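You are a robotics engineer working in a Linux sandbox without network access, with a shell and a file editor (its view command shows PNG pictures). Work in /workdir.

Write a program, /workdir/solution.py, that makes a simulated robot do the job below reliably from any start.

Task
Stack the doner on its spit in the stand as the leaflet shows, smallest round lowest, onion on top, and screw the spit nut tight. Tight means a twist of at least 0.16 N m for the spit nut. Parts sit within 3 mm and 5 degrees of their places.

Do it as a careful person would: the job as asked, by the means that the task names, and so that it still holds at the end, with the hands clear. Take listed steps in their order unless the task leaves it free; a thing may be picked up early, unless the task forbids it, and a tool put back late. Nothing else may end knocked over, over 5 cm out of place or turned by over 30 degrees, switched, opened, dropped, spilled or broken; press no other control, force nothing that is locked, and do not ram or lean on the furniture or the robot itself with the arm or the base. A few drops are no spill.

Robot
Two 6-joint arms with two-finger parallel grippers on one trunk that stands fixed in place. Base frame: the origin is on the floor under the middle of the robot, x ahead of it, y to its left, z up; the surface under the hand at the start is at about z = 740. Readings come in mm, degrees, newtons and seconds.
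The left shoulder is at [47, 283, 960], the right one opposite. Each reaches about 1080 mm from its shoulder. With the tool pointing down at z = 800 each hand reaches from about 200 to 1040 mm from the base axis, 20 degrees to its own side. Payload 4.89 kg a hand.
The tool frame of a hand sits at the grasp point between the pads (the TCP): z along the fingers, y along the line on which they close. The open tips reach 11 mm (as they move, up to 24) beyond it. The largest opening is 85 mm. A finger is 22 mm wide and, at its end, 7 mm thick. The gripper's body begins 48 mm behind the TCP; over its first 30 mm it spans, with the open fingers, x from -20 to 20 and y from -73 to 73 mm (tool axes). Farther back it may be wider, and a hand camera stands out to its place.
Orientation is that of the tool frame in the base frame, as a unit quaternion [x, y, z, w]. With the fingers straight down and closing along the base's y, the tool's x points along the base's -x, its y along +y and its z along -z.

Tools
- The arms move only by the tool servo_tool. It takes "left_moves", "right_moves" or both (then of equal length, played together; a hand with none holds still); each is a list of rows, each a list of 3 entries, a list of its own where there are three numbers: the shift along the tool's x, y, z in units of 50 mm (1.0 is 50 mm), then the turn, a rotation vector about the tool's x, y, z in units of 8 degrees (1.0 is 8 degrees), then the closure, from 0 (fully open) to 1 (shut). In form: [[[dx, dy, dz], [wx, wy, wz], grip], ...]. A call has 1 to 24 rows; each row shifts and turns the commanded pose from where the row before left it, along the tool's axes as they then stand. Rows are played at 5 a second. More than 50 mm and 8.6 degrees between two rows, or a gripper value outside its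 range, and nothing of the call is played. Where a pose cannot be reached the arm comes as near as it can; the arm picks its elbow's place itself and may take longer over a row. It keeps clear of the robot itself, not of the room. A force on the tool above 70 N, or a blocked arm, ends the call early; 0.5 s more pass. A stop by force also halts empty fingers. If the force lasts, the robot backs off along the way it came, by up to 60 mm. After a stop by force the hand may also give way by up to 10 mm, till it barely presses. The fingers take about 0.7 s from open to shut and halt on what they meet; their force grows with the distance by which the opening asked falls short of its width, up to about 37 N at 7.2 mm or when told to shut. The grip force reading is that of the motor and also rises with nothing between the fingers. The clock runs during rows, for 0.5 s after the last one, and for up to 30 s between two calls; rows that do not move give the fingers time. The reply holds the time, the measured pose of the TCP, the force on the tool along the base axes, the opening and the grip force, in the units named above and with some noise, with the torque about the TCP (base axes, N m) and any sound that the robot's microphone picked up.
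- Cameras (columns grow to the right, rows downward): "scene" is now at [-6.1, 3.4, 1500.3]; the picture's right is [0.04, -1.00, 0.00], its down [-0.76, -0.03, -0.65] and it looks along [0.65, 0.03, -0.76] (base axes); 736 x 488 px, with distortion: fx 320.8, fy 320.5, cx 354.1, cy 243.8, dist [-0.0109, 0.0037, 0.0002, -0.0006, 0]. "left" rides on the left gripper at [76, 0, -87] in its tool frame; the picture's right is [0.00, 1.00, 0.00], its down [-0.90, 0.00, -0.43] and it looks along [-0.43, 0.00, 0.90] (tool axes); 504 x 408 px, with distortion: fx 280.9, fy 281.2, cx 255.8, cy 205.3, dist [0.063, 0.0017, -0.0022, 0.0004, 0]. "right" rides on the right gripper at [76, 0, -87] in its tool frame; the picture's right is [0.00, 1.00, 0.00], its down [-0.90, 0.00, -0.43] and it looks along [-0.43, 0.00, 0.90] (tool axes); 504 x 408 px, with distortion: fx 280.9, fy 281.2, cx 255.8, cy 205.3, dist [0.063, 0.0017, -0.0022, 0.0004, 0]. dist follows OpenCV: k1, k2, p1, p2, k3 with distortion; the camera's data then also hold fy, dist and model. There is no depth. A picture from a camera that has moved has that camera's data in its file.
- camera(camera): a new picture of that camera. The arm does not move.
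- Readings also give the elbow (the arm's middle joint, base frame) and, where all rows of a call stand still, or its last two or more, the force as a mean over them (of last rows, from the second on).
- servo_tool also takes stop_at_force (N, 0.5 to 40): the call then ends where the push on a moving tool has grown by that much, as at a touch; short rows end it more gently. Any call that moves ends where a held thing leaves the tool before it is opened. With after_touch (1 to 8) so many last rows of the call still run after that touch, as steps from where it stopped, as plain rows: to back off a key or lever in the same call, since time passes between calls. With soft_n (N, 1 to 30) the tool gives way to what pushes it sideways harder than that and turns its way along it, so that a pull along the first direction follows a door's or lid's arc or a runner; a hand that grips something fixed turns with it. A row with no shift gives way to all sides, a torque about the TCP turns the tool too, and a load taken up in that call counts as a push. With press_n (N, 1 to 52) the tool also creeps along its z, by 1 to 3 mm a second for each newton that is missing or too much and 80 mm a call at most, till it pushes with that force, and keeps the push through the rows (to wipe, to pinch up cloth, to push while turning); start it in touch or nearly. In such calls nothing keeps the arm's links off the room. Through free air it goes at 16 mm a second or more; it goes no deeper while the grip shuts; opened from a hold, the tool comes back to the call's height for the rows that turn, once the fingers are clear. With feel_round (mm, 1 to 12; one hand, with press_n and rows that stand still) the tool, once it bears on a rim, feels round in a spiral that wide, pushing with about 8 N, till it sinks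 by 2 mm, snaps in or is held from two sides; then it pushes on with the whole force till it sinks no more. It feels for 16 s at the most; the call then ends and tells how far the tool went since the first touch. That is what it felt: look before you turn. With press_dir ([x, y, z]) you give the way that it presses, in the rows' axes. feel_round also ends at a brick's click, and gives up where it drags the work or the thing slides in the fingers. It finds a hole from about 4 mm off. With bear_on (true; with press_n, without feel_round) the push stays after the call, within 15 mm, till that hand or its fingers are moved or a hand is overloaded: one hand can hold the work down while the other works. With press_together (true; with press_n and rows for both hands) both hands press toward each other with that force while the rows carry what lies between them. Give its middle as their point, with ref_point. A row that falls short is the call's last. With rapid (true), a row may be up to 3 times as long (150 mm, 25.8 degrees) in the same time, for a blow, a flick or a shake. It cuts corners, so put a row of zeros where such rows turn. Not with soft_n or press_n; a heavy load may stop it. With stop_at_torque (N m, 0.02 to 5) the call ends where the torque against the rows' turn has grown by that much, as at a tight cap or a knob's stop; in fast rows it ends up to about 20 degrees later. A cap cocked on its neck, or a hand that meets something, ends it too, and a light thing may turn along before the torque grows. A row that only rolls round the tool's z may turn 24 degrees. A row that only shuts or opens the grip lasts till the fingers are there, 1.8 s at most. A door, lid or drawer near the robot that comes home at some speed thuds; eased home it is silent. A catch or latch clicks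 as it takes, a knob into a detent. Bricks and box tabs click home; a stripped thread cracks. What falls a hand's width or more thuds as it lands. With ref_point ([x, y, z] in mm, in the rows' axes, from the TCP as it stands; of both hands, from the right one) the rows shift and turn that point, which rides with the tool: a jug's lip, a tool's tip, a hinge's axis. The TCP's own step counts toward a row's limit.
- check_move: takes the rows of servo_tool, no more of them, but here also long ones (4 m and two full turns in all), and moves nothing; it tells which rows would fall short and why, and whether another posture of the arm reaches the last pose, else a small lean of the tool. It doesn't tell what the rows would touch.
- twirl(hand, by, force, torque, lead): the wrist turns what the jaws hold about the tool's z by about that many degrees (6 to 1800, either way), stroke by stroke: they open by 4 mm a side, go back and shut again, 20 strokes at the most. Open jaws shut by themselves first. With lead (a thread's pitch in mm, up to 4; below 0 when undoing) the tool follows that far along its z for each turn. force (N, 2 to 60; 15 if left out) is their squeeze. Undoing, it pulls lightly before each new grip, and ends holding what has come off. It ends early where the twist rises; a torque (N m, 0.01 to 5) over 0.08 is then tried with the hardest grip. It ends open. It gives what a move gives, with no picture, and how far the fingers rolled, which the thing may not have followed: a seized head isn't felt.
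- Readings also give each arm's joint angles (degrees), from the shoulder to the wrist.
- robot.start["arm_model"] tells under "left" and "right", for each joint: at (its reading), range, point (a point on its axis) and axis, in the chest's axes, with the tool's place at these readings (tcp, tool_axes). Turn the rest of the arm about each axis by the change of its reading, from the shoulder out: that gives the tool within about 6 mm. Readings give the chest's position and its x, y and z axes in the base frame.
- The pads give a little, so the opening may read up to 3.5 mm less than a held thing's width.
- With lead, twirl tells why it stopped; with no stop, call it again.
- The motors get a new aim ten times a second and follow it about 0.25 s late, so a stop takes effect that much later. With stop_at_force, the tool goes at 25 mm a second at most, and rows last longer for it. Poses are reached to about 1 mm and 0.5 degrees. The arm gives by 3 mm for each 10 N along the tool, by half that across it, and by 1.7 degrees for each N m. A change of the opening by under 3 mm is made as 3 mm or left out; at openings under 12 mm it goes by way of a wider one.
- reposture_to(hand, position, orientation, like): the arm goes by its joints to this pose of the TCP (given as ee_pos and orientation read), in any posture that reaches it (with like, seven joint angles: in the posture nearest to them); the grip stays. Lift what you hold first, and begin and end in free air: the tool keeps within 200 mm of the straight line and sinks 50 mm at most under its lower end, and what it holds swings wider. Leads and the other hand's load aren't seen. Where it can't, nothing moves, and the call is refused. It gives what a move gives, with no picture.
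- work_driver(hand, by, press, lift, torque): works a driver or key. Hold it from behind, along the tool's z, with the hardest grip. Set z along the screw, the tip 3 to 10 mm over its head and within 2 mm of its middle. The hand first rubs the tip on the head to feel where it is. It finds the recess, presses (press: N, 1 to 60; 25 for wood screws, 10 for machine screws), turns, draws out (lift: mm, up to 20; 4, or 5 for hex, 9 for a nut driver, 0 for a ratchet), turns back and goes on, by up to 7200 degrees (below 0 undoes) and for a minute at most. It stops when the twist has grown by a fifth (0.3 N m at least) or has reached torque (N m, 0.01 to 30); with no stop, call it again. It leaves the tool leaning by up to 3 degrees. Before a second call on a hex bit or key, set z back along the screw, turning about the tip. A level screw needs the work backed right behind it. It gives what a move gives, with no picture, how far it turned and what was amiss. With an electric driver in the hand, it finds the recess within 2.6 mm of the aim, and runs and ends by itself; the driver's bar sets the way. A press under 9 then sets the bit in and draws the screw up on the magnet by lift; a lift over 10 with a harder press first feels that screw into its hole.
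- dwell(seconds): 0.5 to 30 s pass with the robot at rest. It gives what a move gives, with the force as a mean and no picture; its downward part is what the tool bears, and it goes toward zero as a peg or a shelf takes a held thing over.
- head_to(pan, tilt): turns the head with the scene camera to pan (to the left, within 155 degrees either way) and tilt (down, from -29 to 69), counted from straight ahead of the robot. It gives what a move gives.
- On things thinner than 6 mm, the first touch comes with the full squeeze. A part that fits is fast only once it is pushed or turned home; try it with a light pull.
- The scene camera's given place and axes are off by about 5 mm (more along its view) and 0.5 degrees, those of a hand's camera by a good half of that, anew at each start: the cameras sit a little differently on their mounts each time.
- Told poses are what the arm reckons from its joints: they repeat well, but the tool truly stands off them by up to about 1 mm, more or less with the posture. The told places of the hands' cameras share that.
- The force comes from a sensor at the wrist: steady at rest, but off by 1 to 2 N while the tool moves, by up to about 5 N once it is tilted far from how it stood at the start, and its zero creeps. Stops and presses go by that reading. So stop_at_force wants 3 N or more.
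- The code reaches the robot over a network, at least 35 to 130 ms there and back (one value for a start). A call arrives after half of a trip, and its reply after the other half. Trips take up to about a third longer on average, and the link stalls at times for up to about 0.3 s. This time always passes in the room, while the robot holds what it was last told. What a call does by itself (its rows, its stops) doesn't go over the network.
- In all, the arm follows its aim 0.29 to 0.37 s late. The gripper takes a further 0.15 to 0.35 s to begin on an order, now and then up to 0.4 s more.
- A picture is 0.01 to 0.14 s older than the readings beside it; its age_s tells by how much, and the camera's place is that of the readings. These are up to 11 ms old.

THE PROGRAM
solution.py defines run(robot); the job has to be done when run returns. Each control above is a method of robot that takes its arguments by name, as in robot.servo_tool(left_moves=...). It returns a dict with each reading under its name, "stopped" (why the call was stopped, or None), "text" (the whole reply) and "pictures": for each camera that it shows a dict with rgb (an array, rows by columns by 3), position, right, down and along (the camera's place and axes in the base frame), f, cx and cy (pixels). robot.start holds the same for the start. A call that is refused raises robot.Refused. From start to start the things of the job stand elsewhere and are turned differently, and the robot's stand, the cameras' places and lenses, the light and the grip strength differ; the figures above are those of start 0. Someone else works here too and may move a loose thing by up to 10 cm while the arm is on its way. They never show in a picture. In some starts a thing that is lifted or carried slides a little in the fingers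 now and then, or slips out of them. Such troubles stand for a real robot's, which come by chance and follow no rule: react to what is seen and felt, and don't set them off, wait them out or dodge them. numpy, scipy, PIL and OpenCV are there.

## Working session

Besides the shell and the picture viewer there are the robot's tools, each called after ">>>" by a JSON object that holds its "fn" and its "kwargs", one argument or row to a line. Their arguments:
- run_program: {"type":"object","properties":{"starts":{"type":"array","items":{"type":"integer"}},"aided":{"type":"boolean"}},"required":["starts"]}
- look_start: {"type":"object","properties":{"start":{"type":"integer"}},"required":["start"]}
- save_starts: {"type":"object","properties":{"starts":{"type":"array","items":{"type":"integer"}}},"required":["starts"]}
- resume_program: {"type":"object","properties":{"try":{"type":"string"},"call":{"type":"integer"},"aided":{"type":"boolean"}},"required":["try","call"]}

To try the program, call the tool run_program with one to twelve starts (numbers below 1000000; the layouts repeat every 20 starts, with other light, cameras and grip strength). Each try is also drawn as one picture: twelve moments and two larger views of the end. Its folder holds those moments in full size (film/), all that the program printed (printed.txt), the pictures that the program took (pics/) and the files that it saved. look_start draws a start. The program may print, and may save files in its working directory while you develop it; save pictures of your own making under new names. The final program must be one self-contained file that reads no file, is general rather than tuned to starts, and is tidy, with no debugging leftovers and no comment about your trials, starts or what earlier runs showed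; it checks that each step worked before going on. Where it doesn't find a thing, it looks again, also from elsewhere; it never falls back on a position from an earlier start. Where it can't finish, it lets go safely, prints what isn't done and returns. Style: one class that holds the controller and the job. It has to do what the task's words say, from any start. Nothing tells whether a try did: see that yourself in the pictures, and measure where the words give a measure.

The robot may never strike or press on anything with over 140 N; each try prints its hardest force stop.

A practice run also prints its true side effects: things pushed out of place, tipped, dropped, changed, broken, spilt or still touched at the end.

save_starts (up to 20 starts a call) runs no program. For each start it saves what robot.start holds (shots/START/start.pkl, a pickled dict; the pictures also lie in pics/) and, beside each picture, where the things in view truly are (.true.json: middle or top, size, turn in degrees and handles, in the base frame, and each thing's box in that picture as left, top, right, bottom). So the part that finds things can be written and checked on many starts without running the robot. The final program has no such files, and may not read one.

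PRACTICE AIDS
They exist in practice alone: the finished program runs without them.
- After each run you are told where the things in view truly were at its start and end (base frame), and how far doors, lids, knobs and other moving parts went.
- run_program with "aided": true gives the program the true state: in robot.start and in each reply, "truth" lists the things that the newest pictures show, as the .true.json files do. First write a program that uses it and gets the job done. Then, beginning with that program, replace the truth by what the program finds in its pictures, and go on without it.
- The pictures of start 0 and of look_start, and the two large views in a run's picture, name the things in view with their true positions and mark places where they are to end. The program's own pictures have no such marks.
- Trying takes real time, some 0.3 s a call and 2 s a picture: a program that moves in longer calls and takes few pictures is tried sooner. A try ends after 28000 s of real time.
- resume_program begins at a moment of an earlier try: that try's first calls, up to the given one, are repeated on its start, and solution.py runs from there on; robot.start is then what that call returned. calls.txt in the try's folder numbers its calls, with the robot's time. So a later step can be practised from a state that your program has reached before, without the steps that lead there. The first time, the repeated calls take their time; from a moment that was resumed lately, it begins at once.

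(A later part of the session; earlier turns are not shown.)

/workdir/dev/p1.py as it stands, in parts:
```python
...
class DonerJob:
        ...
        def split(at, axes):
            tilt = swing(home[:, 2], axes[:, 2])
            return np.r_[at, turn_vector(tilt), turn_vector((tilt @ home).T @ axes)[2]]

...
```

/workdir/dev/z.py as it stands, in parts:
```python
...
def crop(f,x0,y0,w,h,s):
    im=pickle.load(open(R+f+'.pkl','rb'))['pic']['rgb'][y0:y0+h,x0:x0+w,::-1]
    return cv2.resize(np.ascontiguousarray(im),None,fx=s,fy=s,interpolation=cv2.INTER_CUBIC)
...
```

```bash
cd /workdir; sed -n 1100,1500p solution.py
```

```text
        for most, (x, y, z) in product((15, 150), MEETINGS):
            for pair in self.meetings(giver, self.at(x, SIDE[giver] * y, z), grasps)[:most]:
                left, right = (arm_at(hand, self.flipped[hand], pair[hand].at, pair[hand].axes)[1] for hand in SIDE)
                apart = np.linalg.norm(left[:, None, :3] - right[:, :3], axis=2).min()
                if apart > 140 and all(possible(hand, pose) for hand, pose in pair.items()):
                    return pair[giver], pair[taker]
        raise RuntimeError(f"the hands find no way to pass the {part.name}")

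    # ------------------------------------------------------------------ taking things

    def approach(self, hand, grasp):
        """Comes down to where the way in to a grasp begins, and takes a picture there."""
        self.opening[hand] = grasp.opening
        if self.descend(hand, grasp.at + grasp.run, grasp.axes, 8):
            self.move(hand, self.rise(hand), step=20)
            raise RuntimeError(f"something is in the {hand} hand's way")
        return self.look(hand)

    def take(self, hand, part, grasp):
        """Feels its way to the grasp and shuts. Backs off and raises an error if the part is not there."""
        self.move(hand, (grasp.at + 0.8 * grasp.run, grasp.axes))
        blocked = self.move(hand, (grasp.at, grasp.axes), stop_at_force=6)
        if not blocked or np.linalg.norm(self.pose(hand)[0] - grasp.at) < 3.5:
            self.grip(hand, grasp.squeeze)
            if self.holds(hand) and abs(self.now[hand + "_width"] - grasp.width) < 6:
                at, axes = self.pose(hand)
                offset = (part.at - at) @ axes
                offset[1] = (part.at - grasp.at) @ grasp.axes[:, 1]
                part.in_hand, part.grasp = (offset, axes.T @ part.axes), grasp
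                self.held[hand], self.way_back[hand], part.match = part, (at, axes), 0.0
                return
            self.grip(hand, grasp.opening)
        self.move(hand, (grasp.at + grasp.run, grasp.axes))
        raise RuntimeError(f"the {hand} hand did not get hold of the {part.name}")

    def in_slot(self, part):
        if not part.slot:
            return False
        off = (part.at - part.slot[0]) @ turn(Z * self.yaw)
        return (abs(off) < (9, 5, 5)).all() and abs(part.axes[:, 2] @ part.slot[1][:, 2]) > np.cos(np.radians(7))

    def slot_grasp(self, part):
        """The grasp of a disc that stands in its slot. Small ones are taken from low down, between their neighbours."""
        axes = self.tool(0, part.pitch, 180)
        return option(0, part.at - (part.radius - part.bite) * axes[:, 2], axes, part.width + 9, -60 * axes[:, 2],
                      width=part.width, squeeze=part.squeeze)

    def pick_from_slot(self, part):
        hand, frame = self.nearer_hand(part.at), turn(Z * self.yaw)
        self.set_wrist(hand, True)
        self.watch(OTHER[hand])
        part.at, part.axes = np.r_[part.at[:2], part.slot[0][2]], part.slot[1]
        view = self.approach(hand, self.slot_grasp(part))
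        guess = placed(part, part.at, part.axes, sunk=RACK_WALL)
        self.sweep([view], guess, frame, grid(0, (3, 0.75), 0, 0, 0, 0))
        if self.fit([view], guess, frame, (0 if part is self.plate else 1, 2, 0, 0.5, 0, 0)) < 0.35:
            raise RuntimeError(f"the {part.name} is not where it was")
        part.at = guess.at
        self.take(hand, part, self.slot_grasp(part))
        self.shift(hand, 35 * Z, step=10)
        self.move(hand, self.rise(hand), step=25)
        return hand

    def pick_loose(self, part):
        """Takes a part from above, however it lies."""
        hand = self.nearer_hand(part.at)
        grasp = self.best_grasp(hand, part)
        if grasp.gap < 0:
            self.park(hand)
            other = self.best_grasp(OTHER[hand], part)
            if other.score > grasp.score:
                hand, grasp = OTHER[hand], other
        if grasp.gap < -5:
            raise RuntimeError(f"no hand can get at the {part.name}")
        self.park(OTHER[hand])
        guess = self.confirm(self.approach(hand, grasp), part)
        if guess.match < 0.4:
            raise RuntimeError(f"the {part.name} is not where it was")
        grasp.at, part.at = grasp.at + guess.at - part.at, guess.at
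        self.take(hand, part, grasp)
        self.shift(hand, 12 * Z, step=6)
        out = (part.at - self.origin) * (1, 1, 0)
        overlap = max((thing.radius for thing in self.done), default=-np.inf) + part.radius + 8 - np.linalg.norm(out)
        if part.hole and overlap > 0:
            self.shift(hand, overlap * unit(out), stop_at_force=8)
        self.shift(hand, grasp.run, step=15)
        self.move(hand, self.rise(hand), step=25)
        return hand

    def hand_over(self, giver):
        """Passes the held part to the other hand, which takes it so that it can be set on the spit."""
        part, taker = self.held[giver], OTHER[giver]
        self.set_wrist(taker, bool(part.hole))
        self.park(taker)
        give, take = self.plan_meeting(giver)
        self.travel(giver, give.at, give.axes, step=30)
        self.opening[taker] = take.opening
        self.move(taker, (take.at + take.run, take.axes), (take.at + take.run / 2, take.axes), settle=True)
        self.measure_grasp(giver)

        def departure(grasp):
            return np.linalg.norm(grasp.at - take.at) / 20 + np.linalg.norm(grasp.axes - take.axes) * 10

        self.take(taker, part, min((grasp for grasp in self.grasps(taker, part) if grasp.suits), key=departure))
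        down = self.tool(-SIDE[taker] * 30, 68, 90) if part.hole else self.tool(0, 0)
        self.way_back[taker] = self.at(-150, SIDE[taker] * 300, 40) - down @ part.in_hand[0], down
        self.let_go(giver, give.opening + 6)
        self.shift(giver, give.run, step=15)
        self.park(giver)
        self.park(taker)
        return taker

    def fetch(self, part):
        """Takes up a part. Gives the hand that then holds it, ready for the spit."""
        if part is self.spit and not self.failures and part.at[2] > TABLE + SPIT_ON_REST - 5:
            self.note_rest()
        if self.in_slot(part):
            return self.pick_from_slot(part)
        hand = self.pick_loose(part)
        return hand if part.grasp.suits and not part.hole else self.hand_over(hand)

    def put_down(self, hand):
        """Sets the held part down where it came from."""
        at, axes = self.way_back[hand]
        self.descend(hand, at - 30 * Z, axes, 5)
        self.held[hand].at = at
        self.let_go(hand, self.held[hand].grasp.opening)

    # ------------------------------------------------------------------ building

    def upright(self, hand, height, axes):
        """The pose nearest to these axes that holds the part upright on the spit's axis, its middle at a height."""
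        offset, part_axes = self.held[hand].in_hand
        up = axes @ part_axes[:, 2]
        axes = swing(up * np.sign(up[2]), Z) @ axes
        return self.at(0, 0, height) - axes @ offset, axes

    def best_placing(self, hand, options):
        part = self.held[hand]
        best = self.clearest(hand, self.obstacles(part, self.origin, placing=True), options)
        if best.at is None:
            raise RuntimeError(f"the {hand} hand cannot reach the spit with the {part.name}")
        return best

    def height_of(self, hand):
        at, axes = self.pose(hand)
        return (at + axes @ self.held[hand].in_hand[0])[2] - TABLE

    def push_on(self, hand):
        self.rest(hand, 2)
        return np.array(self.now[hand + "_contact_force"])

    def lower(self, hand, usual, mouth, goal, enough, force, spins=(0, 0)):
        """Lowers the held part from the height at which it starts to engage, slowly near the goal, till it meets
        something. If it jams on the way, it follows the sideways push. If it lands on the mouth, it is measured
        again and tried turned by the spins, then in widening rings."""
        rings = [turn(Z * angle) @ X * r for r, step in ((2.4, 60), (4.8, 30)) for angle in range(0, 360, step)]
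        for spin, nudge in [(spin, 0) for spin in spins] + [(0, nudge) for nudge in rings]:
            self.move(hand, self.upright(hand, mouth + 22, turn(Z * spin) @ usual), step=20, settle=True)
            self.measure_grasp(hand)
            at, axes = self.upright(hand, mouth + 6, self.aim[hand][1])
            self.move(hand, (at + nudge, axes), settle=True)
            for _ in range(5):
                end = self.aim[hand][0] + Z * (goal - self.height_of(hand))
                self.move(hand, *[(end + left * Z, axes) for left in np.linspace(9, 0, 7)], stop_at_force=force)
                if self.height_of(hand) < enough:
                    return
                if self.height_of(hand) > mouth - 3:
                    break
                push = self.push_on(hand)
                self.shift(hand, 8 * Z)
                push = (push - self.push_on(hand)) * (1, 1, 0)
                self.shift(hand, unit(push) * min(1.5, 0.6 * np.linalg.norm(push)))
            self.shift(hand, Z * (mouth + 6 - self.height_of(hand)), step=8)
        raise RuntimeError(f"the {self.held[hand].name} does not go into its place")

    def place_spit(self, hand):
        """Stands the spit in the square socket. A wide grip means that the fingers have the bar by its edges."""
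        (offset, lying), slant = self.spit.in_hand, 45 if self.now[hand + "_width"] > 14 else 0
        self.spit.in_hand = offset, tool_axes(Y, unit(lying[:, 2] * (1, 0, 1))) @ turn(Z * slant)
        axes, middle, seat = self.tool(-SIDE[hand] * slant, 60), SPIT_LENGTH / 2, self.seat(self.spit)
        self.set_wrist(OTHER[hand], True)
        self.move(hand, self.upright(hand, SOCKET_TOP + middle + 65, axes), step=25)
        self.watch(OTHER[hand], SOCKET_TOP + 70)
        self.lower(hand, axes, SOCKET_TOP + middle, seat - 5, seat + 3, 8, (0, -9, 9, -18, 18) if slant else (0, 0))
        self.let_go(hand, 40)
        self.shift(hand, -70 * self.aim[hand][1][:, 2], settle=True)

    def place_disc(self, hand, part):
        """Threads a disc on, level, and lets it go as low as the hand has room. The fingers dip to bring the plate
        down to the collar, as it may wedge if it falls."""
        seat, mouth = self.seat(part), SPIT_TIP + part.height / 2
        self.watch(OTHER[hand])
        options = []
        for heading, fall in product(range(-10, 55, 5), (10, 20, 30, 40)):
            at, axes = self.upright(hand, seat + fall, self.tool(-SIDE[hand] * heading, 90, 90))
            options.append(option(0.05 * abs(heading - 30) + 0.4 * fall, at, axes, part.width + 10, -80 * axes[:, 2]))
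        best = self.best_placing(hand, options)
        release = (best.at + best.axes @ part.in_hand[0])[2] - TABLE
        at, axes = self.upright(hand, mouth + 40, best.axes)
        self.move(hand, (at - 110 * axes[:, 2], axes), (at, axes), step=25)
        self.lower(hand, axes, mouth, release - 2, release + 8, 6)
        if part is self.plate:
            self.move(hand, (self.aim[hand][0] - 7 * Z, turn(6 * np.cross(Z, axes[:, 2])) @ axes), stop_at_force=8)
        else:
            self.shift(hand, 7 * Z)
        self.let_go(hand, part.width + 10)
        self.shift(hand, -50 * axes[:, 2], step=8)
        self.shift(hand, -30 * axes[:, 2], settle=True)

    def press_down(self, part):
        """Pushes a disc that hangs askew on the spit down by its high side, with shut fingers."""
        high, options = unit(part.axes[:, 2] * (-1, -1, 0) * np.sign(part.axes[2, 2])), []
        hand = self.nearer_hand(part.at + 200 * high)
        self.park(OTHER[hand])
        self.set_wrist(hand, False)
        for aside, tilt, roll in product(range(-45, 46, 15), (15, 25, 35), range(0, 360, 45)):
            out = turn(Z * aside) @ high
            axes = turn(tilt * np.cross(Z, out)) @ self.tool(0, 0, roll)
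            tips = self.at(0, 0, self.seat(part) + part.height / 2 + 3) + (part.radius - 16) * out
            options.append(option(0.1 * abs(aside), tips - 24 * axes[:, 2], axes, 0, (part.at[2] + 50 - tips[2]) * Z))
        best = self.clearest(hand, self.obstacles(part, part.at), options)
        if best.gap < 0:
            raise RuntimeError(f"the {hand} hand cannot get at the {part.name}")
        self.approach(hand, best)
        self.move(hand, (best.at, best.axes), stop_at_force=6)
        self.move(hand, self.rise(hand), step=20)

    def place_on_top(self, hand, part, seat):
        """Sets the onion or the nut over the spit's tip."""
        mouth, leaning = SPIT_TIP + part.height / 2, swing(part.in_hand[1][:, 2], -Z)
        self.set_wrist(OTHER[hand], True)
        options = []
        for roll in range(-150, 151, 15):
            at, axes = self.upright(hand, mouth + 35, self.tool(0, 0, roll) @ leaning)
            cost = 0.02 * abs(roll - 120 * SIDE[hand]) - 0.2 * min(self.slack(hand, at, axes), 25)
            options.append(option(cost, at, axes, part.width + 18))
        axes = self.best_placing(hand, options).axes
        self.move(hand, self.upright(hand, mouth + 35, axes), step=30)
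        self.watch(OTHER[hand])
        self.lower(hand, axes, mouth, seat - 4, seat + 2, 4 if part is self.nut else 5)
        self.let_go(hand, part.width + 18)
        self.shift(hand, 35 * Z, settle=True)

    def spin(self, hand, angle, step, lead=0.0, **options):
        """Turns the hand about its own axis, following a thread of that lead."""
        count = int(abs(angle) / step - 1e-6) + 1
        return self.play(hand, [(Z * lead * angle / 360 / count, Z * angle / count)] * count, **options)

    def twist(self, hand):
        self.rest(hand, 2)
        return self.now[hand + "_wrist_torque"][2]

    def wound(self, hand):
        """The angle of the wrist's last joint, counted the way the nut tightens."""
        return -SIDE[hand] * self.now[hand + "_joint angles"][6]

    def wind(self, hand, angle):
        self.spin(hand, angle - self.wound(hand), 24)

    def tighten(self, hand, zero):
        """Turns the seated nut on in small steps. Gives the twist that it took in both of the last two."""
        twists = [0.0, abs(self.twist(hand) - zero)]
        while min(twists[-2:]) < TWIST and self.wound(hand) < 160:
            self.spin(hand, 3, 3)
            twists.append(abs(self.twist(hand) - zero))
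        return min(twists[-2:])

    def screw_nut(self):
        """Runs the nut down in strokes, slowly toward the thread's end, till it takes the twist wanted."""
        over, axes, twist = self.at(0, 0, NUT_ON_TIP + 38), self.tool(0, 0), 0.0
        slacks = {hand: arm_at(hand, False, over, axes)[0] for hand in SIDE}
        hand = "right" if slacks["right"] > min(12, slacks["left"]) else "left"
        self.park(OTHER[hand])
        self.set_wrist(hand, False)
        self.opening[hand] = self.nut.width + 18
        self.travel(hand, over, axes)
        self.shift(hand, -22.5 * Z, stop_at_force=5)
        for stroke in range(14):
            self.wind(hand, -160)
            zero = self.twist(hand)
            self.grip(hand, 0)
            if not self.holds(hand):
                break
            if stroke < 7:
                seated = self.spin(hand, 300, 24, THREAD_PITCH, stop_at_torque=0.1)
            else:
                seated = self.spin(hand, 240, 7, THREAD_PITCH, stop_at_torque=0.06)
            if seated or abs(self.twist(hand) - zero) > 0.1:
                twist = self.tighten(hand, zero)
            self.grip(hand, self.nut.width + 18)
            if twist >= TWIST:
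                break
        self.grip(hand, self.nut.width + 18)
        self.shift(hand, Z * (over - self.aim[hand][0])[2])
        self.wind(hand, 0)
        if twist < TWIST:
            raise RuntimeError("the nut does not get tight")
        self.watch(OTHER[hand])
        if not self.sits_on_stack(self.nut, NUT_DOWN):
            raise RuntimeError("the nut is not down on its seat")
        print(f"the nut took a twist of {twist:.2f} N m")

    def already_on(self, part, heights):
        """Whether a part that was last at the spit is in its place now."""
        if part.at is None or np.linalg.norm((part.at - self.origin)[:2]) > 40:
            return False
        for hand in SIDE:
            self.watch(hand, heights[0] + 20)
        return any(self.sits_on_stack(part, height) for height in heights)

    def put_on(self, part, height):
        """Brings a part to its place from wherever it is. Tells whether it then sits there."""
        if not part.match or part.foot:
            self.locate(part)
        if np.linalg.norm((part.at - self.origin)[:2]) < part.hole:
            self.press_down(part)
            return self.already_on(part, (height,))
        hand = self.fetch(part)
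        if part is self.spit:
            self.place_spit(hand)
        elif part.hole:
            self.place_disc(hand, part)
        else:
            self.place_on_top(hand, part, height)
        if not self.sits_on_stack(part, height):
            return False
        self.move(hand, self.rise(hand))
        return True

    def install(self, part):
        """One attempt at a part."""
        heights = (NUT_ON_TIP, NUT_DOWN) if part is self.nut else (self.seat(part),)
        if not self.already_on(part, heights) and not self.put_on(part, heights[0]):
            raise RuntimeError(f"the {part.name} does not sit in its place")
        if part is self.nut:
            self.screw_nut()

    # ------------------------------------------------------------------ the job

    def prepare(self):
        self.find_stand()
        self.park("right")
        self.set_wrist("left", True)
        left = self.calibrate("left", [(0, 45, 180, 340), (0, 45, 180, 170), (0, 40, 100, 200), (0, 40, 100, 340),
                                       (0, 40, 260, 340), (0, 40, 260, 200), (-35, 55, 180, 260)])
        right = self.calibrate("right", [(0, 0, 0, 340), (0, 0, 0, 170), (0, 10, 100, 180), (0, 10, 100, 340),
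                                         (30, 25, 0, 260), (0, 10, -100, 340), (0, 10, -100, 180)])
        x, y, self.yaw = (left + right) / 2
        self.origin = np.array([x, y, TABLE])
        view = self.look("scene")
        self.survey_racks()
        for part in (self.onion, self.nut):
            for at in self.patches(view, part)[:1]:
                part.at, part.match = at, 0.5

    def clear_hands(self):
        """Sets down what is held and brings both hands to their waiting places."""
        for hand in sorted(SIDE, key=lambda hand: bool(self.held[hand])):
            for _ in range(3):
                try:
                    if self.held[hand]:
                        self.put_down(hand)
                    if self.aim[hand][0][2] < TABLE + TRAVEL - 5:
                        self.shift(hand, -50 * self.aim[hand][1][:, 2], stop_at_force=20)
                    self.park(hand)
                    break
                except (RuntimeError, self.robot.Refused) as trouble:
                    print(trouble)

    def insist(self, step, part=None):
        """Repeats a step till it works."""
        for self.failures in range(ATTEMPTS):
            try:
                return step()
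            except (RuntimeError, self.robot.Refused) as trouble:
                print(trouble)
                self.clear_hands()
                if part:
                    part.match = 0.0
        raise RuntimeError(f"no success in {ATTEMPTS} attempts")

    def run(self):
        try:
            self.insist(self.prepare)
            for part in self.parts:
                self.insist(lambda: self.install(part), part)
                self.done.append(part)
        except Exception as trouble:
            print(f"stopping: {trouble}")
        self.clear_hands()
        missing = [part.name for part in self.parts if part not in self.done]
        print("not done: " + ", ".join(missing) if missing else "the doner is stacked and the nut is tight")


def run(robot):
    DonerJob(robot).run()
```

```bash
cd /workdir; diff dev/solution_031.py solution.py; ls; cat dev/light.py; cat dev/build.sh
```

```text
279a280,281
>                 if "limit" in self.now["stopped"]:
>                     print(f"the {hand} hand was overloaded at {true_at.round().tolist()}")
1252,1254c1254,1256
<         """Lowers the held part from the height at which it starts to engage till it meets something. If it jams
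<         on the way, it follows the sideways push. If it lands on the mouth, it is measured again and tried
<         turned by the spins, then in widening rings."""
---
>         """Lowers the held part from the height at which it starts to engage, slowly near the goal, till it meets
>         something. If it jams on the way, it follows the sideways push. If it lands on the mouth, it is measured
>         again and tried turned by the spins, then in widening rings."""
1262c1264,1265
<                 self.shift(hand, Z * (goal - self.height_of(hand)), stop_at_force=force)
---
>                 end = self.aim[hand][0] + Z * (goal - self.height_of(hand))
>                 self.move(hand, *[(end + left * Z, axes) for left in np.linspace(9, 0, 7)], stop_at_force=force)
__pycache__
dev
pics
runs
shots
solution.py
start0
tab.py
v


import sys
class Light(DonerJob):
    def play(self, hand, rows, **options):
        t = self.now["time_s"]
        try:
            return super().play(hand, rows, **options)
        finally:
            n = self.now
            who = "<".join(sys._getframe(i).f_code.co_name for i in range(1, 4))
            line = " ".join(map(str, (f"[{n['time_s']:6.1f} +{n['time_s'] - t:.1f}]", hand, who, n[hand + "_ee_pos"], "F", n[hand + "_contact_force"], "Tz", n[hand + "_wrist_torque"][2], "w", n[hand + "_width"], "j", n[hand + "_joint angles"][6], (n["stopped"] or "")[:90])))
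            open("log.txt", "a").write(line + "\n")
            if "limit" in (n["stopped"] or ""):
                print(line)


def run(robot):
    Light(robot).run()
#!/bin/bash
cd /workdir/dev
if [ "$1" = final ]; then cat p1.py p2.py p3.py > ../solution.py; else cat p1.py p2.py p3.py dbg.py > ../solution.py; fi
python3 -m py_compile ../solution.py && wc -l ../solution.py
```

```bash
cd /workdir/runs; ls | tail -5; ls 034* | head -30; d=$(ls -d 034*/*5434* 2>/dev/null | head -1); echo $d
```

```text
034_start5434
034_start5455
034_start5478
034_start5489
034_start5510
034_start5300:
calls.txt
film
film.png
pics
printed.txt
solution.py

034_start5323:
calls.txt
film
film.png
pics
printed.txt
solution.py

034_start5344:
calls.txt
film
film.png
pics
printed.txt
solution.py

034_start5366:
calls.txt
film
film.png
pics
printed.txt
```

```bash
cd /workdir/runs; cat 034_start5434/printed.txt; wc -l 034_start5434/calls.txt; head -c 600 034_start5434/calls.txt; echo; grep -n -i "stop" 034_start5434/calls.txt | cut -c1-220 | tail -70 | head -50
```

```text
the nut does not go into its place
something is in the right hand's way
the nut does not go into its place
something is in the right hand's way
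something is in the right hand's way
something is in the right hand's way
something is in the right hand's way
stopping: no success in 7 attempts
not done: nut
640 034_start5434/calls.txt
1 0.1 s camera
2 2.1 s servo_tool
3 3.6 s servo_tool
4 8.1 s reposture_to
5 10.7 s servo_tool
6 12.2 s servo_tool
7 12.3 s camera
8 14.2 s servo_tool
9 14.2 s camera
10 17.2 s servo_tool
11 17.3 s camera
12 18.8 s servo_tool
13 18.9 s camera
14 24.0 s servo_tool
15 24.1 s camera
16 25.8 s servo_tool
17 25.9 s camera
18 28.6 s servo_tool
19 28.7 s camera
20 32.7 s servo_tool
21 36.1 s servo_tool
22 38.6 s servo_tool
23 38.6 s camera
24 40.4 s servo_tool
25 40.4 s camera
26 43.8 s servo_tool
27 43.9 s camera
28 45.6 s servo_tool
29 45.7 s camera
30 49.8 s servo_tool
31 49.9 s camera
32 52.6 s se
```

```bash
cd /workdir/dev; cat p1.py p2.py p3.py light.py > ../solution.py; python3 -m py_compile ../solution.py
```

```text
(no output)
```

>>> {"fn": "run_program", "kwargs": {
  "starts": [5434,5478,5510,5391]
}}

```text
start 5434: the program ran to its end; ended at 966 s after 569 calls; force stops 0; side effects: none; picture: runs/035_start5434/film.png
truly, at the start (base frame, mm): doner spit middle [584.0, -205.0, 768.0], turned 85.0 degrees; spit plate middle [749.0, -25.0, 795.0], turned -5.0 degrees; small lamb round middle [758.0, 99.0, 789.0], turned -5.0 degrees; small chicken round middle [708.0, -531.0, 795.0], turned -5.0 degrees; medium lamb round middle [718.0, -407.0, 801.0], turned -5.0 degrees; medium chicken round middle [763.0, 161.0, 807.0], turned -5.0 degrees; large lamb round middle [753.0, 37.0, 813.0], turned -5.0 degrees; large chicken round middle [713.0, -469.0, 819.0], turned -5.0 degrees; cored onion half middle [731.0, -337.0, 753.0], turned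 103.0 degrees; spit nut middle [870.0, -282.0, 754.0], turned 167.0 degrees
truly, at the end (base frame, mm): spit plate middle [764.0, -210.0, 806.0], turned -121.0 degrees; small lamb round middle [764.0, -210.0, 819.0], turned -128.0 degrees; small chicken round middle [764.0, -210.0, 841.0], turned -50.0 degrees; medium lamb round middle [763.0, -210.0, 863.0], turned -26.0 degrees; medium chicken round middle [762.0, -210.0, 885.0], turned -79.0 degrees; large lamb round middle [763.0, -210.0, 907.0], turned -69.0 degrees; large chicken round middle [764.0, -210.0, 929.0], turned -13.0 degrees; cored onion half middle [763.0, -210.0, 953.0], turned 112.0 degrees; spit nut middle [764.0, -210.0, 982.0], turned -156.0 degrees
the nut does not go into its place
something is in the right hand's way
the nut took a twist of 0.23 N m
the doner is stacked and the nut is tight

start 5478: the program ran to its end; ended at 822 s after 419 calls; force stops 0; side effects: none; picture: runs/035_start5478/film.png
truly, at the start (base frame, mm): doner spit middle [516.0, 19.0, 768.0], turned 93.0 degrees; spit plate middle [656.0, 219.0, 795.0], turned 3.0 degrees; small lamb round middle [650.0, 343.0, 789.0], turned 3.0 degrees; small chicken round middle [682.0, -288.0, 795.0], turned 3.0 degrees; medium lamb round middle [675.0, -164.0, 801.0], turned 3.0 degrees; medium chicken round middle [646.0, 405.0, 807.0], turned 3.0 degrees; large lamb round middle [653.0, 281.0, 813.0], turned 3.0 degrees; large chicken round middle [679.0, -226.0, 819.0], turned 3.0 degrees; cored onion half middle [576.0, -404.0, 753.0], turned 99.0 degrees; spit nut middle [657.0, -82.0, 754.0], turned 107.0 degrees
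truly, at the end (base frame, mm): spit plate middle [696.0, 37.0, 806.0], turned -101.0 degrees; small lamb round middle [696.0, 38.0, 819.0], turned -103.0 degrees; small chicken round middle [696.0, 38.0, 841.0], turned -30.0 degrees; medium lamb round middle [696.0, 38.0, 863.0], turned -28.0 degrees; medium chicken round middle [696.0, 38.0, 885.0], turned -73.0 degrees; large lamb round middle [696.0, 38.0, 907.0], turned -62.0 degrees; large chicken round middle [697.0, 37.0, 929.0], turned -2.0 degrees; cored onion half middle [695.0, 38.0, 953.0], turned -139.0 degrees; spit nut middle [695.0, 37.0, 982.0], turned -66.0 degrees
the nut slipped out of the fingers
the nut took a twist of 0.24 N m
the doner is stacked and the nut is tight

start 5510: the program ran to its end; ended at 763 s after 401 calls; force stops 0; side effects: none; picture: runs/035_start5510/film.png
truly, at the start (base frame, mm): doner spit middle [495.0, -183.0, 768.0], turned 87.0 degrees; spit plate middle [655.0, 1.0, 795.0], turned -3.0 degrees; small lamb round middle [662.0, 125.0, 789.0], turned -3.0 degrees; small chicken round middle [627.0, -506.0, 795.0], turned -3.0 degrees; medium lamb round middle [634.0, -382.0, 801.0], turned -3.0 degrees; medium chicken round middle [666.0, 187.0, 807.0], turned -3.0 degrees; large lamb round middle [659.0, 63.0, 813.0], turned -3.0 degrees; large chicken round middle [630.0, -444.0, 819.0], turned -3.0 degrees; cored onion half middle [462.0, -593.0, 753.0], turned -139.0 degrees; spit nut middle [785.0, -526.0, 754.0], turned 105.0 degrees; leaflet middle [859.0, -57.0, 873.0], turned -90.0 degrees
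truly, at the end (base frame, mm): spit plate middle [675.0, -185.0, 806.0], turned -107.0 degrees; small lamb round middle [675.0, -184.0, 819.0], turned -107.0 degrees; small chicken round middle [675.0, -185.0, 841.0], turned -32.0 degrees; medium lamb round middle [675.0, -185.0, 863.0], turned -34.0 degrees; medium chicken round middle [675.0, -185.0, 885.0], turned -81.0 degrees; large lamb round middle [675.0, -186.0, 907.0], turned -68.0 degrees; large chicken round middle [675.0, -185.0, 929.0], turned -10.0 degrees; cored onion half middle [675.0, -185.0, 953.0], turned -28.0 degrees; spit nut middle [675.0, -184.0, 982.0], turned -128.0 degrees
the nut took a twist of 0.26 N m
the doner is stacked and the nut is tight

start 5391: the program ran to its end; ended at 741 s after 391 calls; force stops 0; side effects: none; picture: runs/035_start5391/film.png
truly, at the start (base frame, mm): doner spit middle [455.0, 52.0, 768.0], turned 92.0 degrees; spit plate middle [598.0, 249.0, 795.0], turned 2.0 degrees; small lamb round middle [594.0, 373.0, 789.0], turned 2.0 degrees; small chicken round middle [615.0, -258.0, 795.0], turned 2.0 degrees; medium lamb round middle [611.0, -134.0, 801.0], turned 2.0 degrees; medium chicken round middle [592.0, 435.0, 807.0], turned 2.0 degrees; large lamb round middle [596.0, 311.0, 813.0], turned 2.0 degrees; large chicken round middle [613.0, -196.0, 819.0], turned 2.0 degrees; cored onion half middle [603.0, -42.0, 753.0], turned -22.0 degrees; spit nut middle [639.0, -314.0, 754.0], turned -29.0 degrees
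truly, at the end (base frame, mm): spit plate middle [633.0, 67.0, 806.0], turned -101.0 degrees; small lamb round middle [634.0, 68.0, 819.0], turned -103.0 degrees; small chicken round middle [633.0, 66.0, 841.0], turned -26.0 degrees; medium lamb round middle [633.0, 66.0, 863.0], turned -28.0 degrees; medium chicken round middle [632.0, 67.0, 885.0], turned -76.0 degrees; large lamb round middle [633.0, 67.0, 907.0], turned -63.0 degrees; large chicken round middle [633.0, 67.0, 929.0], turned -5.0 degrees; cored onion half middle [634.0, 67.0, 953.0], turned 21.0 degrees; spit nut middle [634.0, 67.0, 982.0], turned 175.0 degrees
the nut took a twist of 0.26 N m
the doner is stacked and the nut is tight
```

```bash
cd /workdir/runs; grep -n "place_on_top\|approach" 035_start5434/log.txt | head -5; n=$(grep -n "lower<place_on_top" 035_start5434/log.txt | head -1 | cut -d: -f1); sed -n "$n,\$p" 035_start5434/log.txt | cut -c1-230 | head -60
```

```text
187:[ 513.3 +1.7] right play<move<place_on_top [764.2, -209.8, 1039.9] F [0.7, -0.1, -0.2] Tz 0.01 w 51.6 j -109.2 
210:[ 582.1 +3.7] right play<move<place_on_top [764.0, -208.7, 1046.3] F [0.8, -0.8, -1.7] Tz 0.01 w 41.6 j -105.8 
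304:[ 737.6 +2.1] right play<move<approach [855.8, -274.4, 1039.9] F [0.4, -0.2, -1.1] Tz 0.0 w 58.4 j -30.6 
319:[ 789.1 +1.7] right play<move<place_on_top [765.5, -212.5, 1046.4] F [0.4, -1.5, -2.2] Tz 0.02 w 41.6 j -113.0 sed: -e expression #1, char 1: unknown command: ','
```

```bash
cd /workdir/runs; sed -n "187,245p;285,335p" 035_start5434/log.txt | sed 's/play<//; s/Tz [-0-9.]* //; s/ j [-0-9.]*//' | cut -c1-170
```

```text
[ 513.3 +1.7] right move<place_on_top [764.2, -209.8, 1039.9] F [0.7, -0.1, -0.2] w 51.6 
[ 516.2 +2.9] left move<travel [703.8, -79.6, 1094.8] F [0.1, 0.4, -0.7] w 32.4 
[ 517.3 +1.1] right move<lower [764.3, -209.8, 1027.0] F [1.1, -0.7, -0.7] w 51.6 
[ 518.7 +1.4] right move<lower [764.7, -210.5, 1011.0] F [1.9, -0.5, -1.6] w 51.6 
[ 522.5 +3.8] right move<lower [764.4, -210.3, 962.3] F [0.9, -0.6, 0.1] w 51.6 stopped in row 7 (right hand): the force on the tool changed by as much as was asked; the 
[ 523.8 +1.3] right rest<grip [764.4, -210.3, 962.3] F [1.0, -0.6, -0.3] w 72.8 
[ 524.9 +1.1] right move<shift [764.6, -210.2, 997.3] F [1.3, -0.2, -1.0] w 72.8 
[ 526.0 +1.1] right move<put_on [765.0, -210.5, 1039.4] F [0.4, -0.8, -0.1] w 72.8 
[ 528.5 +2.5] left move<park [625.9, 181.1, 1060.7] F [0.4, -1.3, 0.0] w 32.4 
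[ 532.4 +3.9] right move<park [564.3, -575.6, 1061.5] F [0.4, -0.7, 0.5] w 72.8 
[ 537.8 +5.4] right move<travel [916.5, -253.7, 934.2] F [0.8, -0.2, -1.0] w 85.2 
[ 543.6 +5.8] right move<travel [650.4, -273.1, 894.5] F [4.1, -2.7, -1.3] w 85.2 
[ 547.7 +4.1] right move<travel [826.2, -369.0, 962.0] F [0.9, -0.9, -0.5] w 85.2 
[ 550.7 +3.0] right move<travel [873.2, -348.0, 891.8] F [1.1, -0.7, 0.1] w 85.2 
[ 556.5 +5.8] right move<descend [853.0, -275.8, 1039.2] F [0.8, -0.4, -1.1] w 58.4 
[ 565.6 +9.1] right move<descend [883.3, -277.1, 837.8] F [0.0, -0.5, -0.4] w 58.4 
[ 566.6 +1.0] right move<take [880.9, -277.5, 823.5] F [0.5, -0.4, 0.8] w 58.4 
[ 569.5 +2.9] right move<take [871.7, -281.2, 769.1] F [0.2, -0.4, -0.4] w 58.4 
[ 571.4 +1.9] right rest<grip [871.8, -281.1, 769.3] F [0.6, -0.6, 0.0] w 41.6 
[ 572.3 +0.9] right rest<grip [871.8, -281.1, 769.3] F [0.5, -0.5, -0.3] w 41.6 
[ 574.3 +2.0] right move<shift [871.9, -281.2, 780.1] F [0.3, 0.2, -0.6] w 41.6 
[ 576.0 +1.7] right move<shift [882.7, -276.0, 848.7] F [0.9, 0.3, -1.6] w 41.6 
[ 578.4 +2.4] right move<pick_loose [852.1, -277.0, 1039.3] F [0.3, -0.1, -1.1] w 41.6 
[ 582.1 +3.7] right move<place_on_top [764.0, -208.7, 1046.3] F [0.8, -0.8, -1.7] w 41.6 
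[ 585.0 +2.9] left move<travel [703.0, -80.1, 1094.9] F [0.5, -0.3, -0.6] w 32.4 
[ 586.1 +1.1] right move<lower [764.1, -208.9, 1033.3] F [0.8, -0.4, -2.1] w 41.6 
[ 587.4 +1.3] right move<lower [763.0, -206.7, 1015.6] F [1.5, -0.5, -1.7] w 41.6 
[ 589.2 +1.8] right move<lower [762.6, -206.6, 1006.5] F [2.0, -1.4, -1.3] w 41.6 stopped in row 6 (right hand): the force on the tool changed by as much as was asked; th
[ 590.3 +1.1] right move<shift [762.9, -206.6, 1015.4] F [1.2, -0.2, -1.5] w 41.6 
[ 591.4 +1.1] right move<lower [762.7, -206.6, 1030.8] F [1.7, -0.4, -2.9] w 41.6 
[ 592.7 +1.3] right move<lower [762.7, -206.5, 1015.5] F [1.1, -0.8, -1.9] w 41.6 
[ 594.0 +1.3] right move<lower [762.9, -206.2, 1011.0] F [1.2, 0.0, -1.0] w 41.6 stopped in row 3 (right hand): the force on the tool changed by as much as was asked; the
[ 594.9 +0.9] right move<shift [763.0, -206.5, 1014.8] F [2.1, -0.7, -1.9] w 41.6 
[ 596.2 +1.3] right move<lower [762.2, -207.4, 1031.2] F [1.5, -0.5, -1.7] w 41.6 
[ 597.5 +1.3] right move<lower [764.4, -207.0, 1014.7] F [2.2, -0.5, -1.4] w 41.6 
[ 598.8 +1.3] right move<lower [764.1, -206.6, 1010.9] F [2.3, -0.6, -0.2] w 41.6 stopped in row 3 (right hand): the force on the tool changed by as much as was asked; th
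[ 599.7 +0.9] right move<shift [764.3, -206.8, 1014.7] F [1.4, -0.9, -2.5] w 41.6 
[ 600.9 +1.2] right move<lower [763.2, -206.9, 1031.4] F [1.1, 0.2, -2.4] w 41.6 
[ 602.2 +1.3] right move<lower [764.0, -205.0, 1015.6] F [0.9, -0.1, -1.3] w 41.6 
[ 603.5 +1.3] right move<lower [764.2, -205.1, 1010.7] F [1.9, -0.6, -0.7] w 41.6 stopped in row 3 (right hand): the force on the tool changed by as much as was asked; th
[ 604.4 +0.9] right move<shift [764.2, -205.0, 1015.1] F [1.6, -0.3, -1.9] w 41.6 
[ 605.5 +1.1] right move<lower [762.7, -207.4, 1031.0] F [1.7, -0.3, -2.3] w 41.6 
[ 606.9 +1.4] right move<lower [761.4, -204.5, 1014.7] F [1.5, -1.0, -1.3] w 41.6 
[ 608.1 +1.2] right move<lower [761.6, -204.4, 1010.2] F [1.3, -0.2, -0.1] w 41.6 stopped in row 3 (right hand): the force on the tool changed by as much as was asked; th
[ 609.0 +0.9] right move<shift [761.6, -204.2, 1013.9] F [1.7, 0.4, -1.9] w 41.6 
[ 610.1 +1.1] right move<lower [762.2, -206.7, 1030.5] F [1.6, -1.0, -1.2] w 41.6 
[ 611.5 +1.4] right move<lower [758.7, -206.2, 1014.9] F [1.8, 0.0, -1.5] w 41.6 
[ 613.2 +1.7] right move<lower [759.1, -205.6, 1006.8] F [2.0, -0.4, -0.1] w 41.6 stopped in row 6 (right hand): the force on the tool changed by as much as was asked; th
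[ 614.5 +1.3] right move<shift [759.1, -206.1, 1015.2] F [1.6, -0.2, -2.7] w 41.6 
[ 615.5 +1.0] right move<lower [762.5, -206.6, 1030.8] F [2.2, -0.9, -2.0] w 41.6 
[ 616.9 +1.4] right move<lower [761.0, -208.1, 1013.9] F [1.7, -0.5, -2.3] w 41.6 
[ 618.0 +1.1] right move<lower [761.0, -208.3, 1011.1] F [1.8, -0.9, -0.1] w 41.6 stopped in row 3 (right hand): the force on the tool changed by as much as was asked; th
[ 618.9 +0.9] right move<shift [761.1, -208.2, 1014.5] F [2.1, -0.6, -2.5] w 41.6 
[ 620.0 +1.1] right move<lower [761.4, -206.2, 1029.9] F [1.9, -0.7, -2.3] w 41.6 
[ 621.3 +1.3] right move<lower [763.2, -208.2, 1014.1] F [2.1, -1.4, -1.7] w 41.6 
[ 622.6 +1.3] right move<lower [763.3, -208.1, 1010.6] F [2.0, -0.1, -0.4] w 41.6 stopped in row 3 (right hand): the force on the tool changed by as much as was asked; th
[ 623.5 +0.9] right move<shift [763.5, -208.0, 1014.7] F [2.0, -0.8, -1.9] w 41.6 
[ 624.6 +1.1] right move<lower [762.7, -206.3, 1030.8] F [1.6, -0.5, -1.9] w 41.6 
[ 625.9 +1.3] right move<lower [767.0, -207.2, 1014.9] F [1.5, -0.1, -1.3] w 41.6 
[ 672.9 +1.4] right move<lower [765.8, -211.8, 1014.6] F [1.8, -0.7, -1.9] w 40.8 
[ 674.0 +1.1] right move<lower [765.7, -212.2, 1010.9] F [1.8, -0.4, -0.5] w 40.8 stopped in row 3 (right hand): the force on the tool changed by as much as was asked; th
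[ 674.9 +0.9] right move<shift [765.9, -212.0, 1014.0] F [1.2, -0.4, -2.0] w 40.8 
[ 676.0 +1.1] right move<lower [763.6, -207.3, 1030.4] F [1.4, -0.8, -2.1] w 40.8 
[ 677.4 +1.4] right move<lower [766.8, -208.1, 1014.5] F [2.3, -0.5, -1.9] w 40.8 
[ 678.5 +1.1] right move<lower [766.8, -207.8, 1010.8] F [1.9, -0.7, -0.8] w 40.8 stopped in row 3 (right hand): the force on the tool changed by as much as was asked; th
[ 679.4 +0.9] right move<shift [766.8, -208.0, 1014.5] F [1.8, -0.4, -1.8] w 40.8 
[ 681.9 +2.5] left move<park [625.1, 181.9, 1060.4] F [0.6, -0.8, -0.4] w 32.4 
[ 685.2 +3.3] right move<descend [856.9, -282.0, 1040.5] F [0.1, 0.1, -0.3] w 40.8 
[ 697.1 +11.9] right move<descend [870.0, -281.6, 769.4] F [0.5, 0.1, 0.0] w 40.8 stopped in row 7 (right hand): the force on the tool changed by as much as was asked; th
[ 698.4 +1.3] right rest<grip [870.0, -281.6, 769.3] F [0.1, 0.0, 0.0] w 57.6 
[ 701.0 +2.6] right move<shift [877.9, -277.5, 817.7] F [0.7, 0.3, -1.4] w 57.6 
[ 705.6 +4.6] right move<park [565.1, -573.1, 1060.8] F [0.9, -0.3, -1.2] w 57.6 
[ 711.3 +5.7] right move<travel [877.4, -158.1, 993.2] F [0.9, -0.9, -1.2] w 85.2 
[ 715.9 +4.6] right move<travel [643.3, -261.4, 896.0] F [2.8, -2.2, -1.2] w 85.2 
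[ 719.9 +4.0] right move<travel [821.4, -359.0, 963.3] F [0.7, -0.7, -0.5] w 85.2 
[ 723.0 +3.1] right move<travel [865.4, -337.2, 893.0] F [0.2, -1.3, 0.7] w 85.2 
[ 729.1 +6.1] right move<descend [851.5, -274.3, 1040.2] F [0.3, -0.3, -0.9] w 58.4 
[ 735.5 +6.4] right move<descend [872.2, -274.3, 910.8] F [0.7, -0.1, 0.0] w 58.4 stopped in row 4 (right hand): the force on the tool changed by as much as was asked; th
[ 737.6 +2.1] right move<approach [855.8, -274.4, 1039.9] F [0.4, -0.2, -1.1] w 58.4 
[ 740.5 +2.9] right move<park [562.9, -574.5, 1060.0] F [0.3, -0.5, -1.1] w 58.4 
[ 746.4 +5.9] right move<travel [912.0, -249.6, 934.4] F [1.3, -0.2, -0.1] w 85.2 
[ 753.1 +6.7] right move<travel [641.2, -262.6, 894.3] F [3.1, -2.5, -1.4] w 85.2 
[ 757.1 +4.0] right move<travel [826.8, -364.7, 962.2] F [0.9, -0.8, -0.4] w 85.2 
[ 760.9 +3.8] right move<travel [889.5, -312.5, 899.2] F [1.3, -1.0, -0.9] w 85.2 
[ 766.4 +5.5] right move<descend [867.0, -296.0, 1039.4] F [0.6, -2.0, -1.2] w 58.4 
[ 775.4 +9.0] right move<descend [867.5, -296.0, 837.4] F [1.0, -1.8, 0.2] w 58.4 
[ 776.4 +1.0] right move<take [867.7, -292.8, 824.1] F [-0.2, -1.8, -1.0] w 58.4 
[ 779.3 +2.9] right move<take [869.3, -283.9, 769.1] F [0.2, -1.4, 0.1] w 58.4 
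[ 781.4 +2.1] right rest<grip [869.5, -284.0, 771.0] F [-0.3, -0.5, 3.5] w 41.6 
[ 782.3 +0.9] right rest<grip [869.5, -284.0, 771.0] F [0.2, -1.0, 2.9] w 41.6 
[ 783.4 +1.1] right move<shift [869.4, -284.2, 780.6] F [0.4, -0.8, -1.5] w 41.6 
[ 785.1 +1.7] right move<shift [867.2, -296.0, 850.0] F [0.5, -1.5, -0.4] w 41.6 
[ 787.4 +2.3] right move<pick_loose [866.7, -295.7, 1039.2] F [0.4, -1.3, -1.6] w 41.6 
[ 789.1 +1.7] right move<place_on_top [765.5, -212.5, 1046.4] F [0.4, -1.5, -2.2] w 41.6 
[ 792.0 +2.9] left move<travel [703.5, -80.4, 1094.2] F [0.3, -0.3, 0.0] w 32.4 
[ 793.1 +1.1] right move<lower [764.9, -212.2, 1034.7] F [0.9, -0.4, -0.5] w 41.6 
[ 794.4 +1.3] right move<lower [764.9, -211.5, 1017.9] F [0.4, -0.7, -0.2] w 41.6 
[ 796.2 +1.8] right move<lower [764.7, -212.0, 1007.9] F [-0.2, -0.7, -0.6] w 41.6 stopped in row 6 (right hand): the force on the tool changed by as much as was asked; t
[ 797.7 +1.5] right rest<grip [764.7, -212.0, 1008.0] F [-0.2, -0.8, -1.3] w 60.4 
[ 798.8 +1.1] right move<shift [764.9, -212.1, 1043.1] F [-0.3, -1.2, -1.4] w 60.4 
[ 799.9 +1.1] right move<put_on [764.9, -212.1, 1043.0] F [-0.3, -1.6, -1.4] w 60.4 
[ 802.4 +2.5] left move<park [624.7, 182.2, 1059.8] F [-0.7, -1.2, -0.5] w 32.4 
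[ 806.5 +4.1] right move<travel [764.6, -209.8, 1029.2] F [0.8, -0.6, -1.1] w 60.4 
[ 808.1 +1.6] right move<shift [764.8, -209.7, 1006.3] F [0.1, -0.2, -0.5] w 60.4 
[ 810.4 +2.3] right spin<wind [764.9, -209.8, 1006.3] F [0.3, -0.9, -0.7] w 60.4 
[ 811.4 +1.0] right rest<twist [764.9, -209.8, 1006.3] F [0.4, -0.9, -0.6] w 60.4 
[ 813.5 +2.1] right rest<grip [764.9, -209.9, 1006.4] F [0.6, -0.2, -0.6] w 42.0 
[ 814.4 +0.9] right rest<grip [764.9, -209.9, 1006.4] F [0.8, -0.3, -0.6] w 42.0 
[ 818.5 +4.1] right spin<screw_nut [764.8, -210.1, 1005.3] F [0.3, -0.3, -0.1] w 42.0 
[ 819.6 +1.1] right rest<twist [764.8, -210.1, 1005.3] F [0.4, -0.2, -0.3] w 42.0 
```

```bash
cd /workdir/runs; cat > ../dev/nutstat.py <<'E'
import glob,re,sys
for f in sorted(glob.glob('/workdir/runs/0[23]*/log.txt')):
    L=open(f).read().splitlines()
    out=[];pick=None
    for i,l in enumerate(L):
        m=re.search(r'\[([-\d.]+), ([-\d.]+), ([-\d.]+)\] F .* w ([\d.]+)',l)
        if not m: continue
        z,w=float(m[3]),float(m[4])
        if 'rest<grip' in l and 36<w<45 and z<790: pick=z
        if 'lower' in l and 36<w<45 and 'stopped' in l and 1000<z<1030:
            z0=float(re.search(r'\[([-\d.]+), ([-\d.]+), ([-\d.]+)\] F',L[i-1])[3])
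            out.append(f"{z0-6-z:.1f}/{(pick-753.7+995.7-z) if pick else 0:.1f}")
    print(f.split('/')[3],' '.join(out[:10]))
E
python3 ../dev/nutstat.py; grep -n "735.5\|729.1" 035_start5434/calls.txt
```

```text
033_start119 
033_start2174 
033_start2228 
033_start2249 
035_start5391 4.9/4.6
035_start5434 3.1/4.8 -1.5/0.3 -2.2/0.4 -1.1/0.6 -1.5/1.1 2.1/4.5 -3.2/0.2 -2.5/0.7 -1.8/0.6 -1.3/0.7
035_start5478 0.1/0.1 4.8/5.1
035_start5510 3.3/5.2
432:432 729.1 s servo_tool
433:433 735.5 s servo_tool
```

```bash
cd /workdir; cat > solution.py <<'E'
import numpy as np
from scipy.spatial.transform import Rotation
def run(robot):
    n = robot.start
    def show(n):
        print(n["right_ee_pos"], n["right_orientation"], n["right_contact_force"], n["right_wrist_torque"], n["right_joint angles"], (n["stopped"] or "")[:200])
    show(n)
    R = Rotation.from_quat(n["right_orientation"]).as_matrix()
    g = 1 - 58 / 85
    d = np.array([30.3, -1.3, -201.4]); d /= np.linalg.norm(d)
    n = robot.servo_tool(right_moves=[[list(d @ R * 40 / 50), [0, 0, 0], g]] * 3 + [[[0,0,0],[0,0,0],g]]*3, stop_at_force=8); show(n)
    robot.camera(camera="scene")
    for k in range(12):
        n = robot.servo_tool(right_moves=[[list(d @ R * 3 / 50), [0, 0, 0], g]] + [[[0,0,0],[0,0,0],g]]*3, stop_at_force=12); show(n)
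        if n["stopped"]: break
    robot.camera(camera="scene"); robot.camera(camera="right")
E
```

```text
(no output)
```

>>> {"fn": "resume_program", "kwargs": {
  "try": "035_start5434",
  "call": 432
}}

```text
start 5434: the program ran to its end; ended at 743 s after 16 calls; force stops 0; side effects: none; picture: runs/036_start5434/film.png
truly, at the start (base frame, mm): doner spit middle [584.0, -205.0, 768.0], turned 85.0 degrees; spit plate middle [749.0, -25.0, 795.0], turned -5.0 degrees; small lamb round middle [758.0, 99.0, 789.0], turned -5.0 degrees; small chicken round middle [708.0, -531.0, 795.0], turned -5.0 degrees; medium lamb round middle [718.0, -407.0, 801.0], turned -5.0 degrees; medium chicken round middle [763.0, 161.0, 807.0], turned -5.0 degrees; large lamb round middle [753.0, 37.0, 813.0], turned -5.0 degrees; large chicken round middle [713.0, -469.0, 819.0], turned -5.0 degrees; cored onion half middle [731.0, -337.0, 753.0], turned 103.0 degrees; spit nut middle [870.0, -282.0, 754.0], turned 167.0 degrees
truly, at the end (base frame, mm): doner spit middle [764.0, -210.0, 865.0], turned -5.0 degrees; spit plate middle [763.0, -210.0, 806.0], turned -104.0 degrees; small lamb round middle [763.0, -211.0, 819.0], turned -107.0 degrees; small chicken round middle [763.0, -211.0, 841.0], turned -30.0 degrees; medium lamb round middle [763.0, -211.0, 863.0], turned -31.0 degrees; medium chicken round middle [763.0, -211.0, 885.0], turned -80.0 degrees; large lamb round middle [763.0, -210.0, 907.0], turned -68.0 degrees; large chicken round middle [763.0, -210.0, 929.0], turned -9.0 degrees; cored onion half middle [763.0, -211.0, 953.0], turned 122.0 degrees; spit nut middle [870.0, -282.0, 754.0], turned 162.0 degrees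; leaflet middle [1065.0, -273.0, 873.0], turned -85.0 degrees
[851.6, -274.2, 1038.6] [-0.284, 0.955, -0.024, -0.082] [-0.2, -0.3, -1.4] [0.05, 0.0, 0.0] [2.3, 56.3, 0.0, 19.4, 67.3, 94.9, -30.4] 
[869.7, -275.4, 919.6] [-0.285, 0.955, -0.023, -0.082] [0.5, -0.3, -1.1] [0.04, 0.08, 0.02] [2.2, 57.8, 0.0, 34.2, 83.4, 94.9, -30.7] 
[870.6, -275.6, 916.8] [-0.285, 0.955, -0.023, -0.082] [0.5, 0.4, -1.0] [-0.07, 0.08, 0.04] [2.2, 58.1, 0.0, 34.1, 83.6, 94.9, -30.7] 
[870.4, -275.6, 913.8] [-0.285, 0.955, -0.023, -0.082] [0.7, -0.2, -0.7] [0.01, 0.11, 0.02] [2.2, 58.1, 0.0, 34.5, 84.0, 94.9, -30.7] 
[871.3, -275.8, 911.0] [-0.285, 0.955, -0.022, -0.083] [0.3, -0.3, -0.2] [0.05, 0.05, 0.01] [2.2, 58.4, 0.0, 34.3, 84.1, 94.8, -30.7] 
[871.4, -275.8, 907.8] [-0.284, 0.955, -0.022, -0.083] [1.3, -0.4, -0.1] [0.06, 0.07, -0.02] [2.1, 58.5, 0.0, 34.5, 84.3, 94.8, -30.7] 
[872.1, -275.7, 904.6] [-0.284, 0.955, -0.023, -0.083] [0.3, -0.2, -0.9] [0.0, 0.02, 0.02] [2.2, 58.6, 0.0, 34.8, 84.9, 94.9, -30.7] 
[872.1, -275.8, 901.7] [-0.284, 0.955, -0.023, -0.083] [-0.6, 0.4, -0.7] [-0.09, -0.11, 0.05] [2.2, 58.7, 0.0, 35.2, 85.3, 94.9, -30.7] 
[873.0, -275.8, 898.6] [-0.285, 0.955, -0.023, -0.082] [0.6, 0.9, -0.6] [-0.12, 0.09, 0.04] [2.2, 58.9, 0.0, 35.2, 85.5, 94.9, -30.7] 
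[873.1, -275.7, 895.8] [-0.285, 0.955, -0.023, -0.082] [0.2, 0.3, 0.0] [-0.03, 0.02, 0.03] [2.2, 58.9, 0.0, 35.5, 85.9, 94.9, -30.7] 
[873.9, -275.8, 892.6] [-0.285, 0.955, -0.023, -0.082] [-0.2, 0.4, -0.6] [-0.05, -0.03, 0.04] [2.2, 59.2, 0.0, 35.4, 86.1, 94.9, -30.7] 
[874.2, -275.8, 889.8] [-0.285, 0.955, -0.023, -0.082] [-0.2, 0.1, -0.7] [0.0, -0.02, 0.03] [2.2, 59.3, 0.0, 35.7, 86.4, 94.9, -30.7] 
[875.2, -276.0, 886.9] [-0.285, 0.955, -0.023, -0.083] [0.1, 0.5, -0.3] [-0.08, 0.0, 0.05] [2.2, 59.6, 0.0, 35.5, 86.6, 94.9, -30.7] 
[875.3, -276.0, 883.8] [-0.285, 0.955, -0.023, -0.082] [0.7, 0.2, -0.7] [-0.03, 0.1, 0.03] [2.2, 59.7, 0.0, 35.9, 87.0, 94.9, -30.7]
```

```bash
cd /workdir/runs/036_start5434; ls pics | tail -8; python3 -c "
from PIL import Image
import glob
f=sorted(glob.glob('pics/*.png'))[-3:]
a=Image.open(f[0]).crop((330,80,560,290)).resize((460,420),Image.LANCZOS)
c=Image.open(f[2])
m=Image.new('RGB',(970,420)); m.paste(a,(0,0)); m.paste(c,(464,0)); m.save('/workdir/v/a.png')"
```

```text
480_scene.json
480_scene.png
493_scene.json
493_scene.png
494_right.json
494_right.png
```

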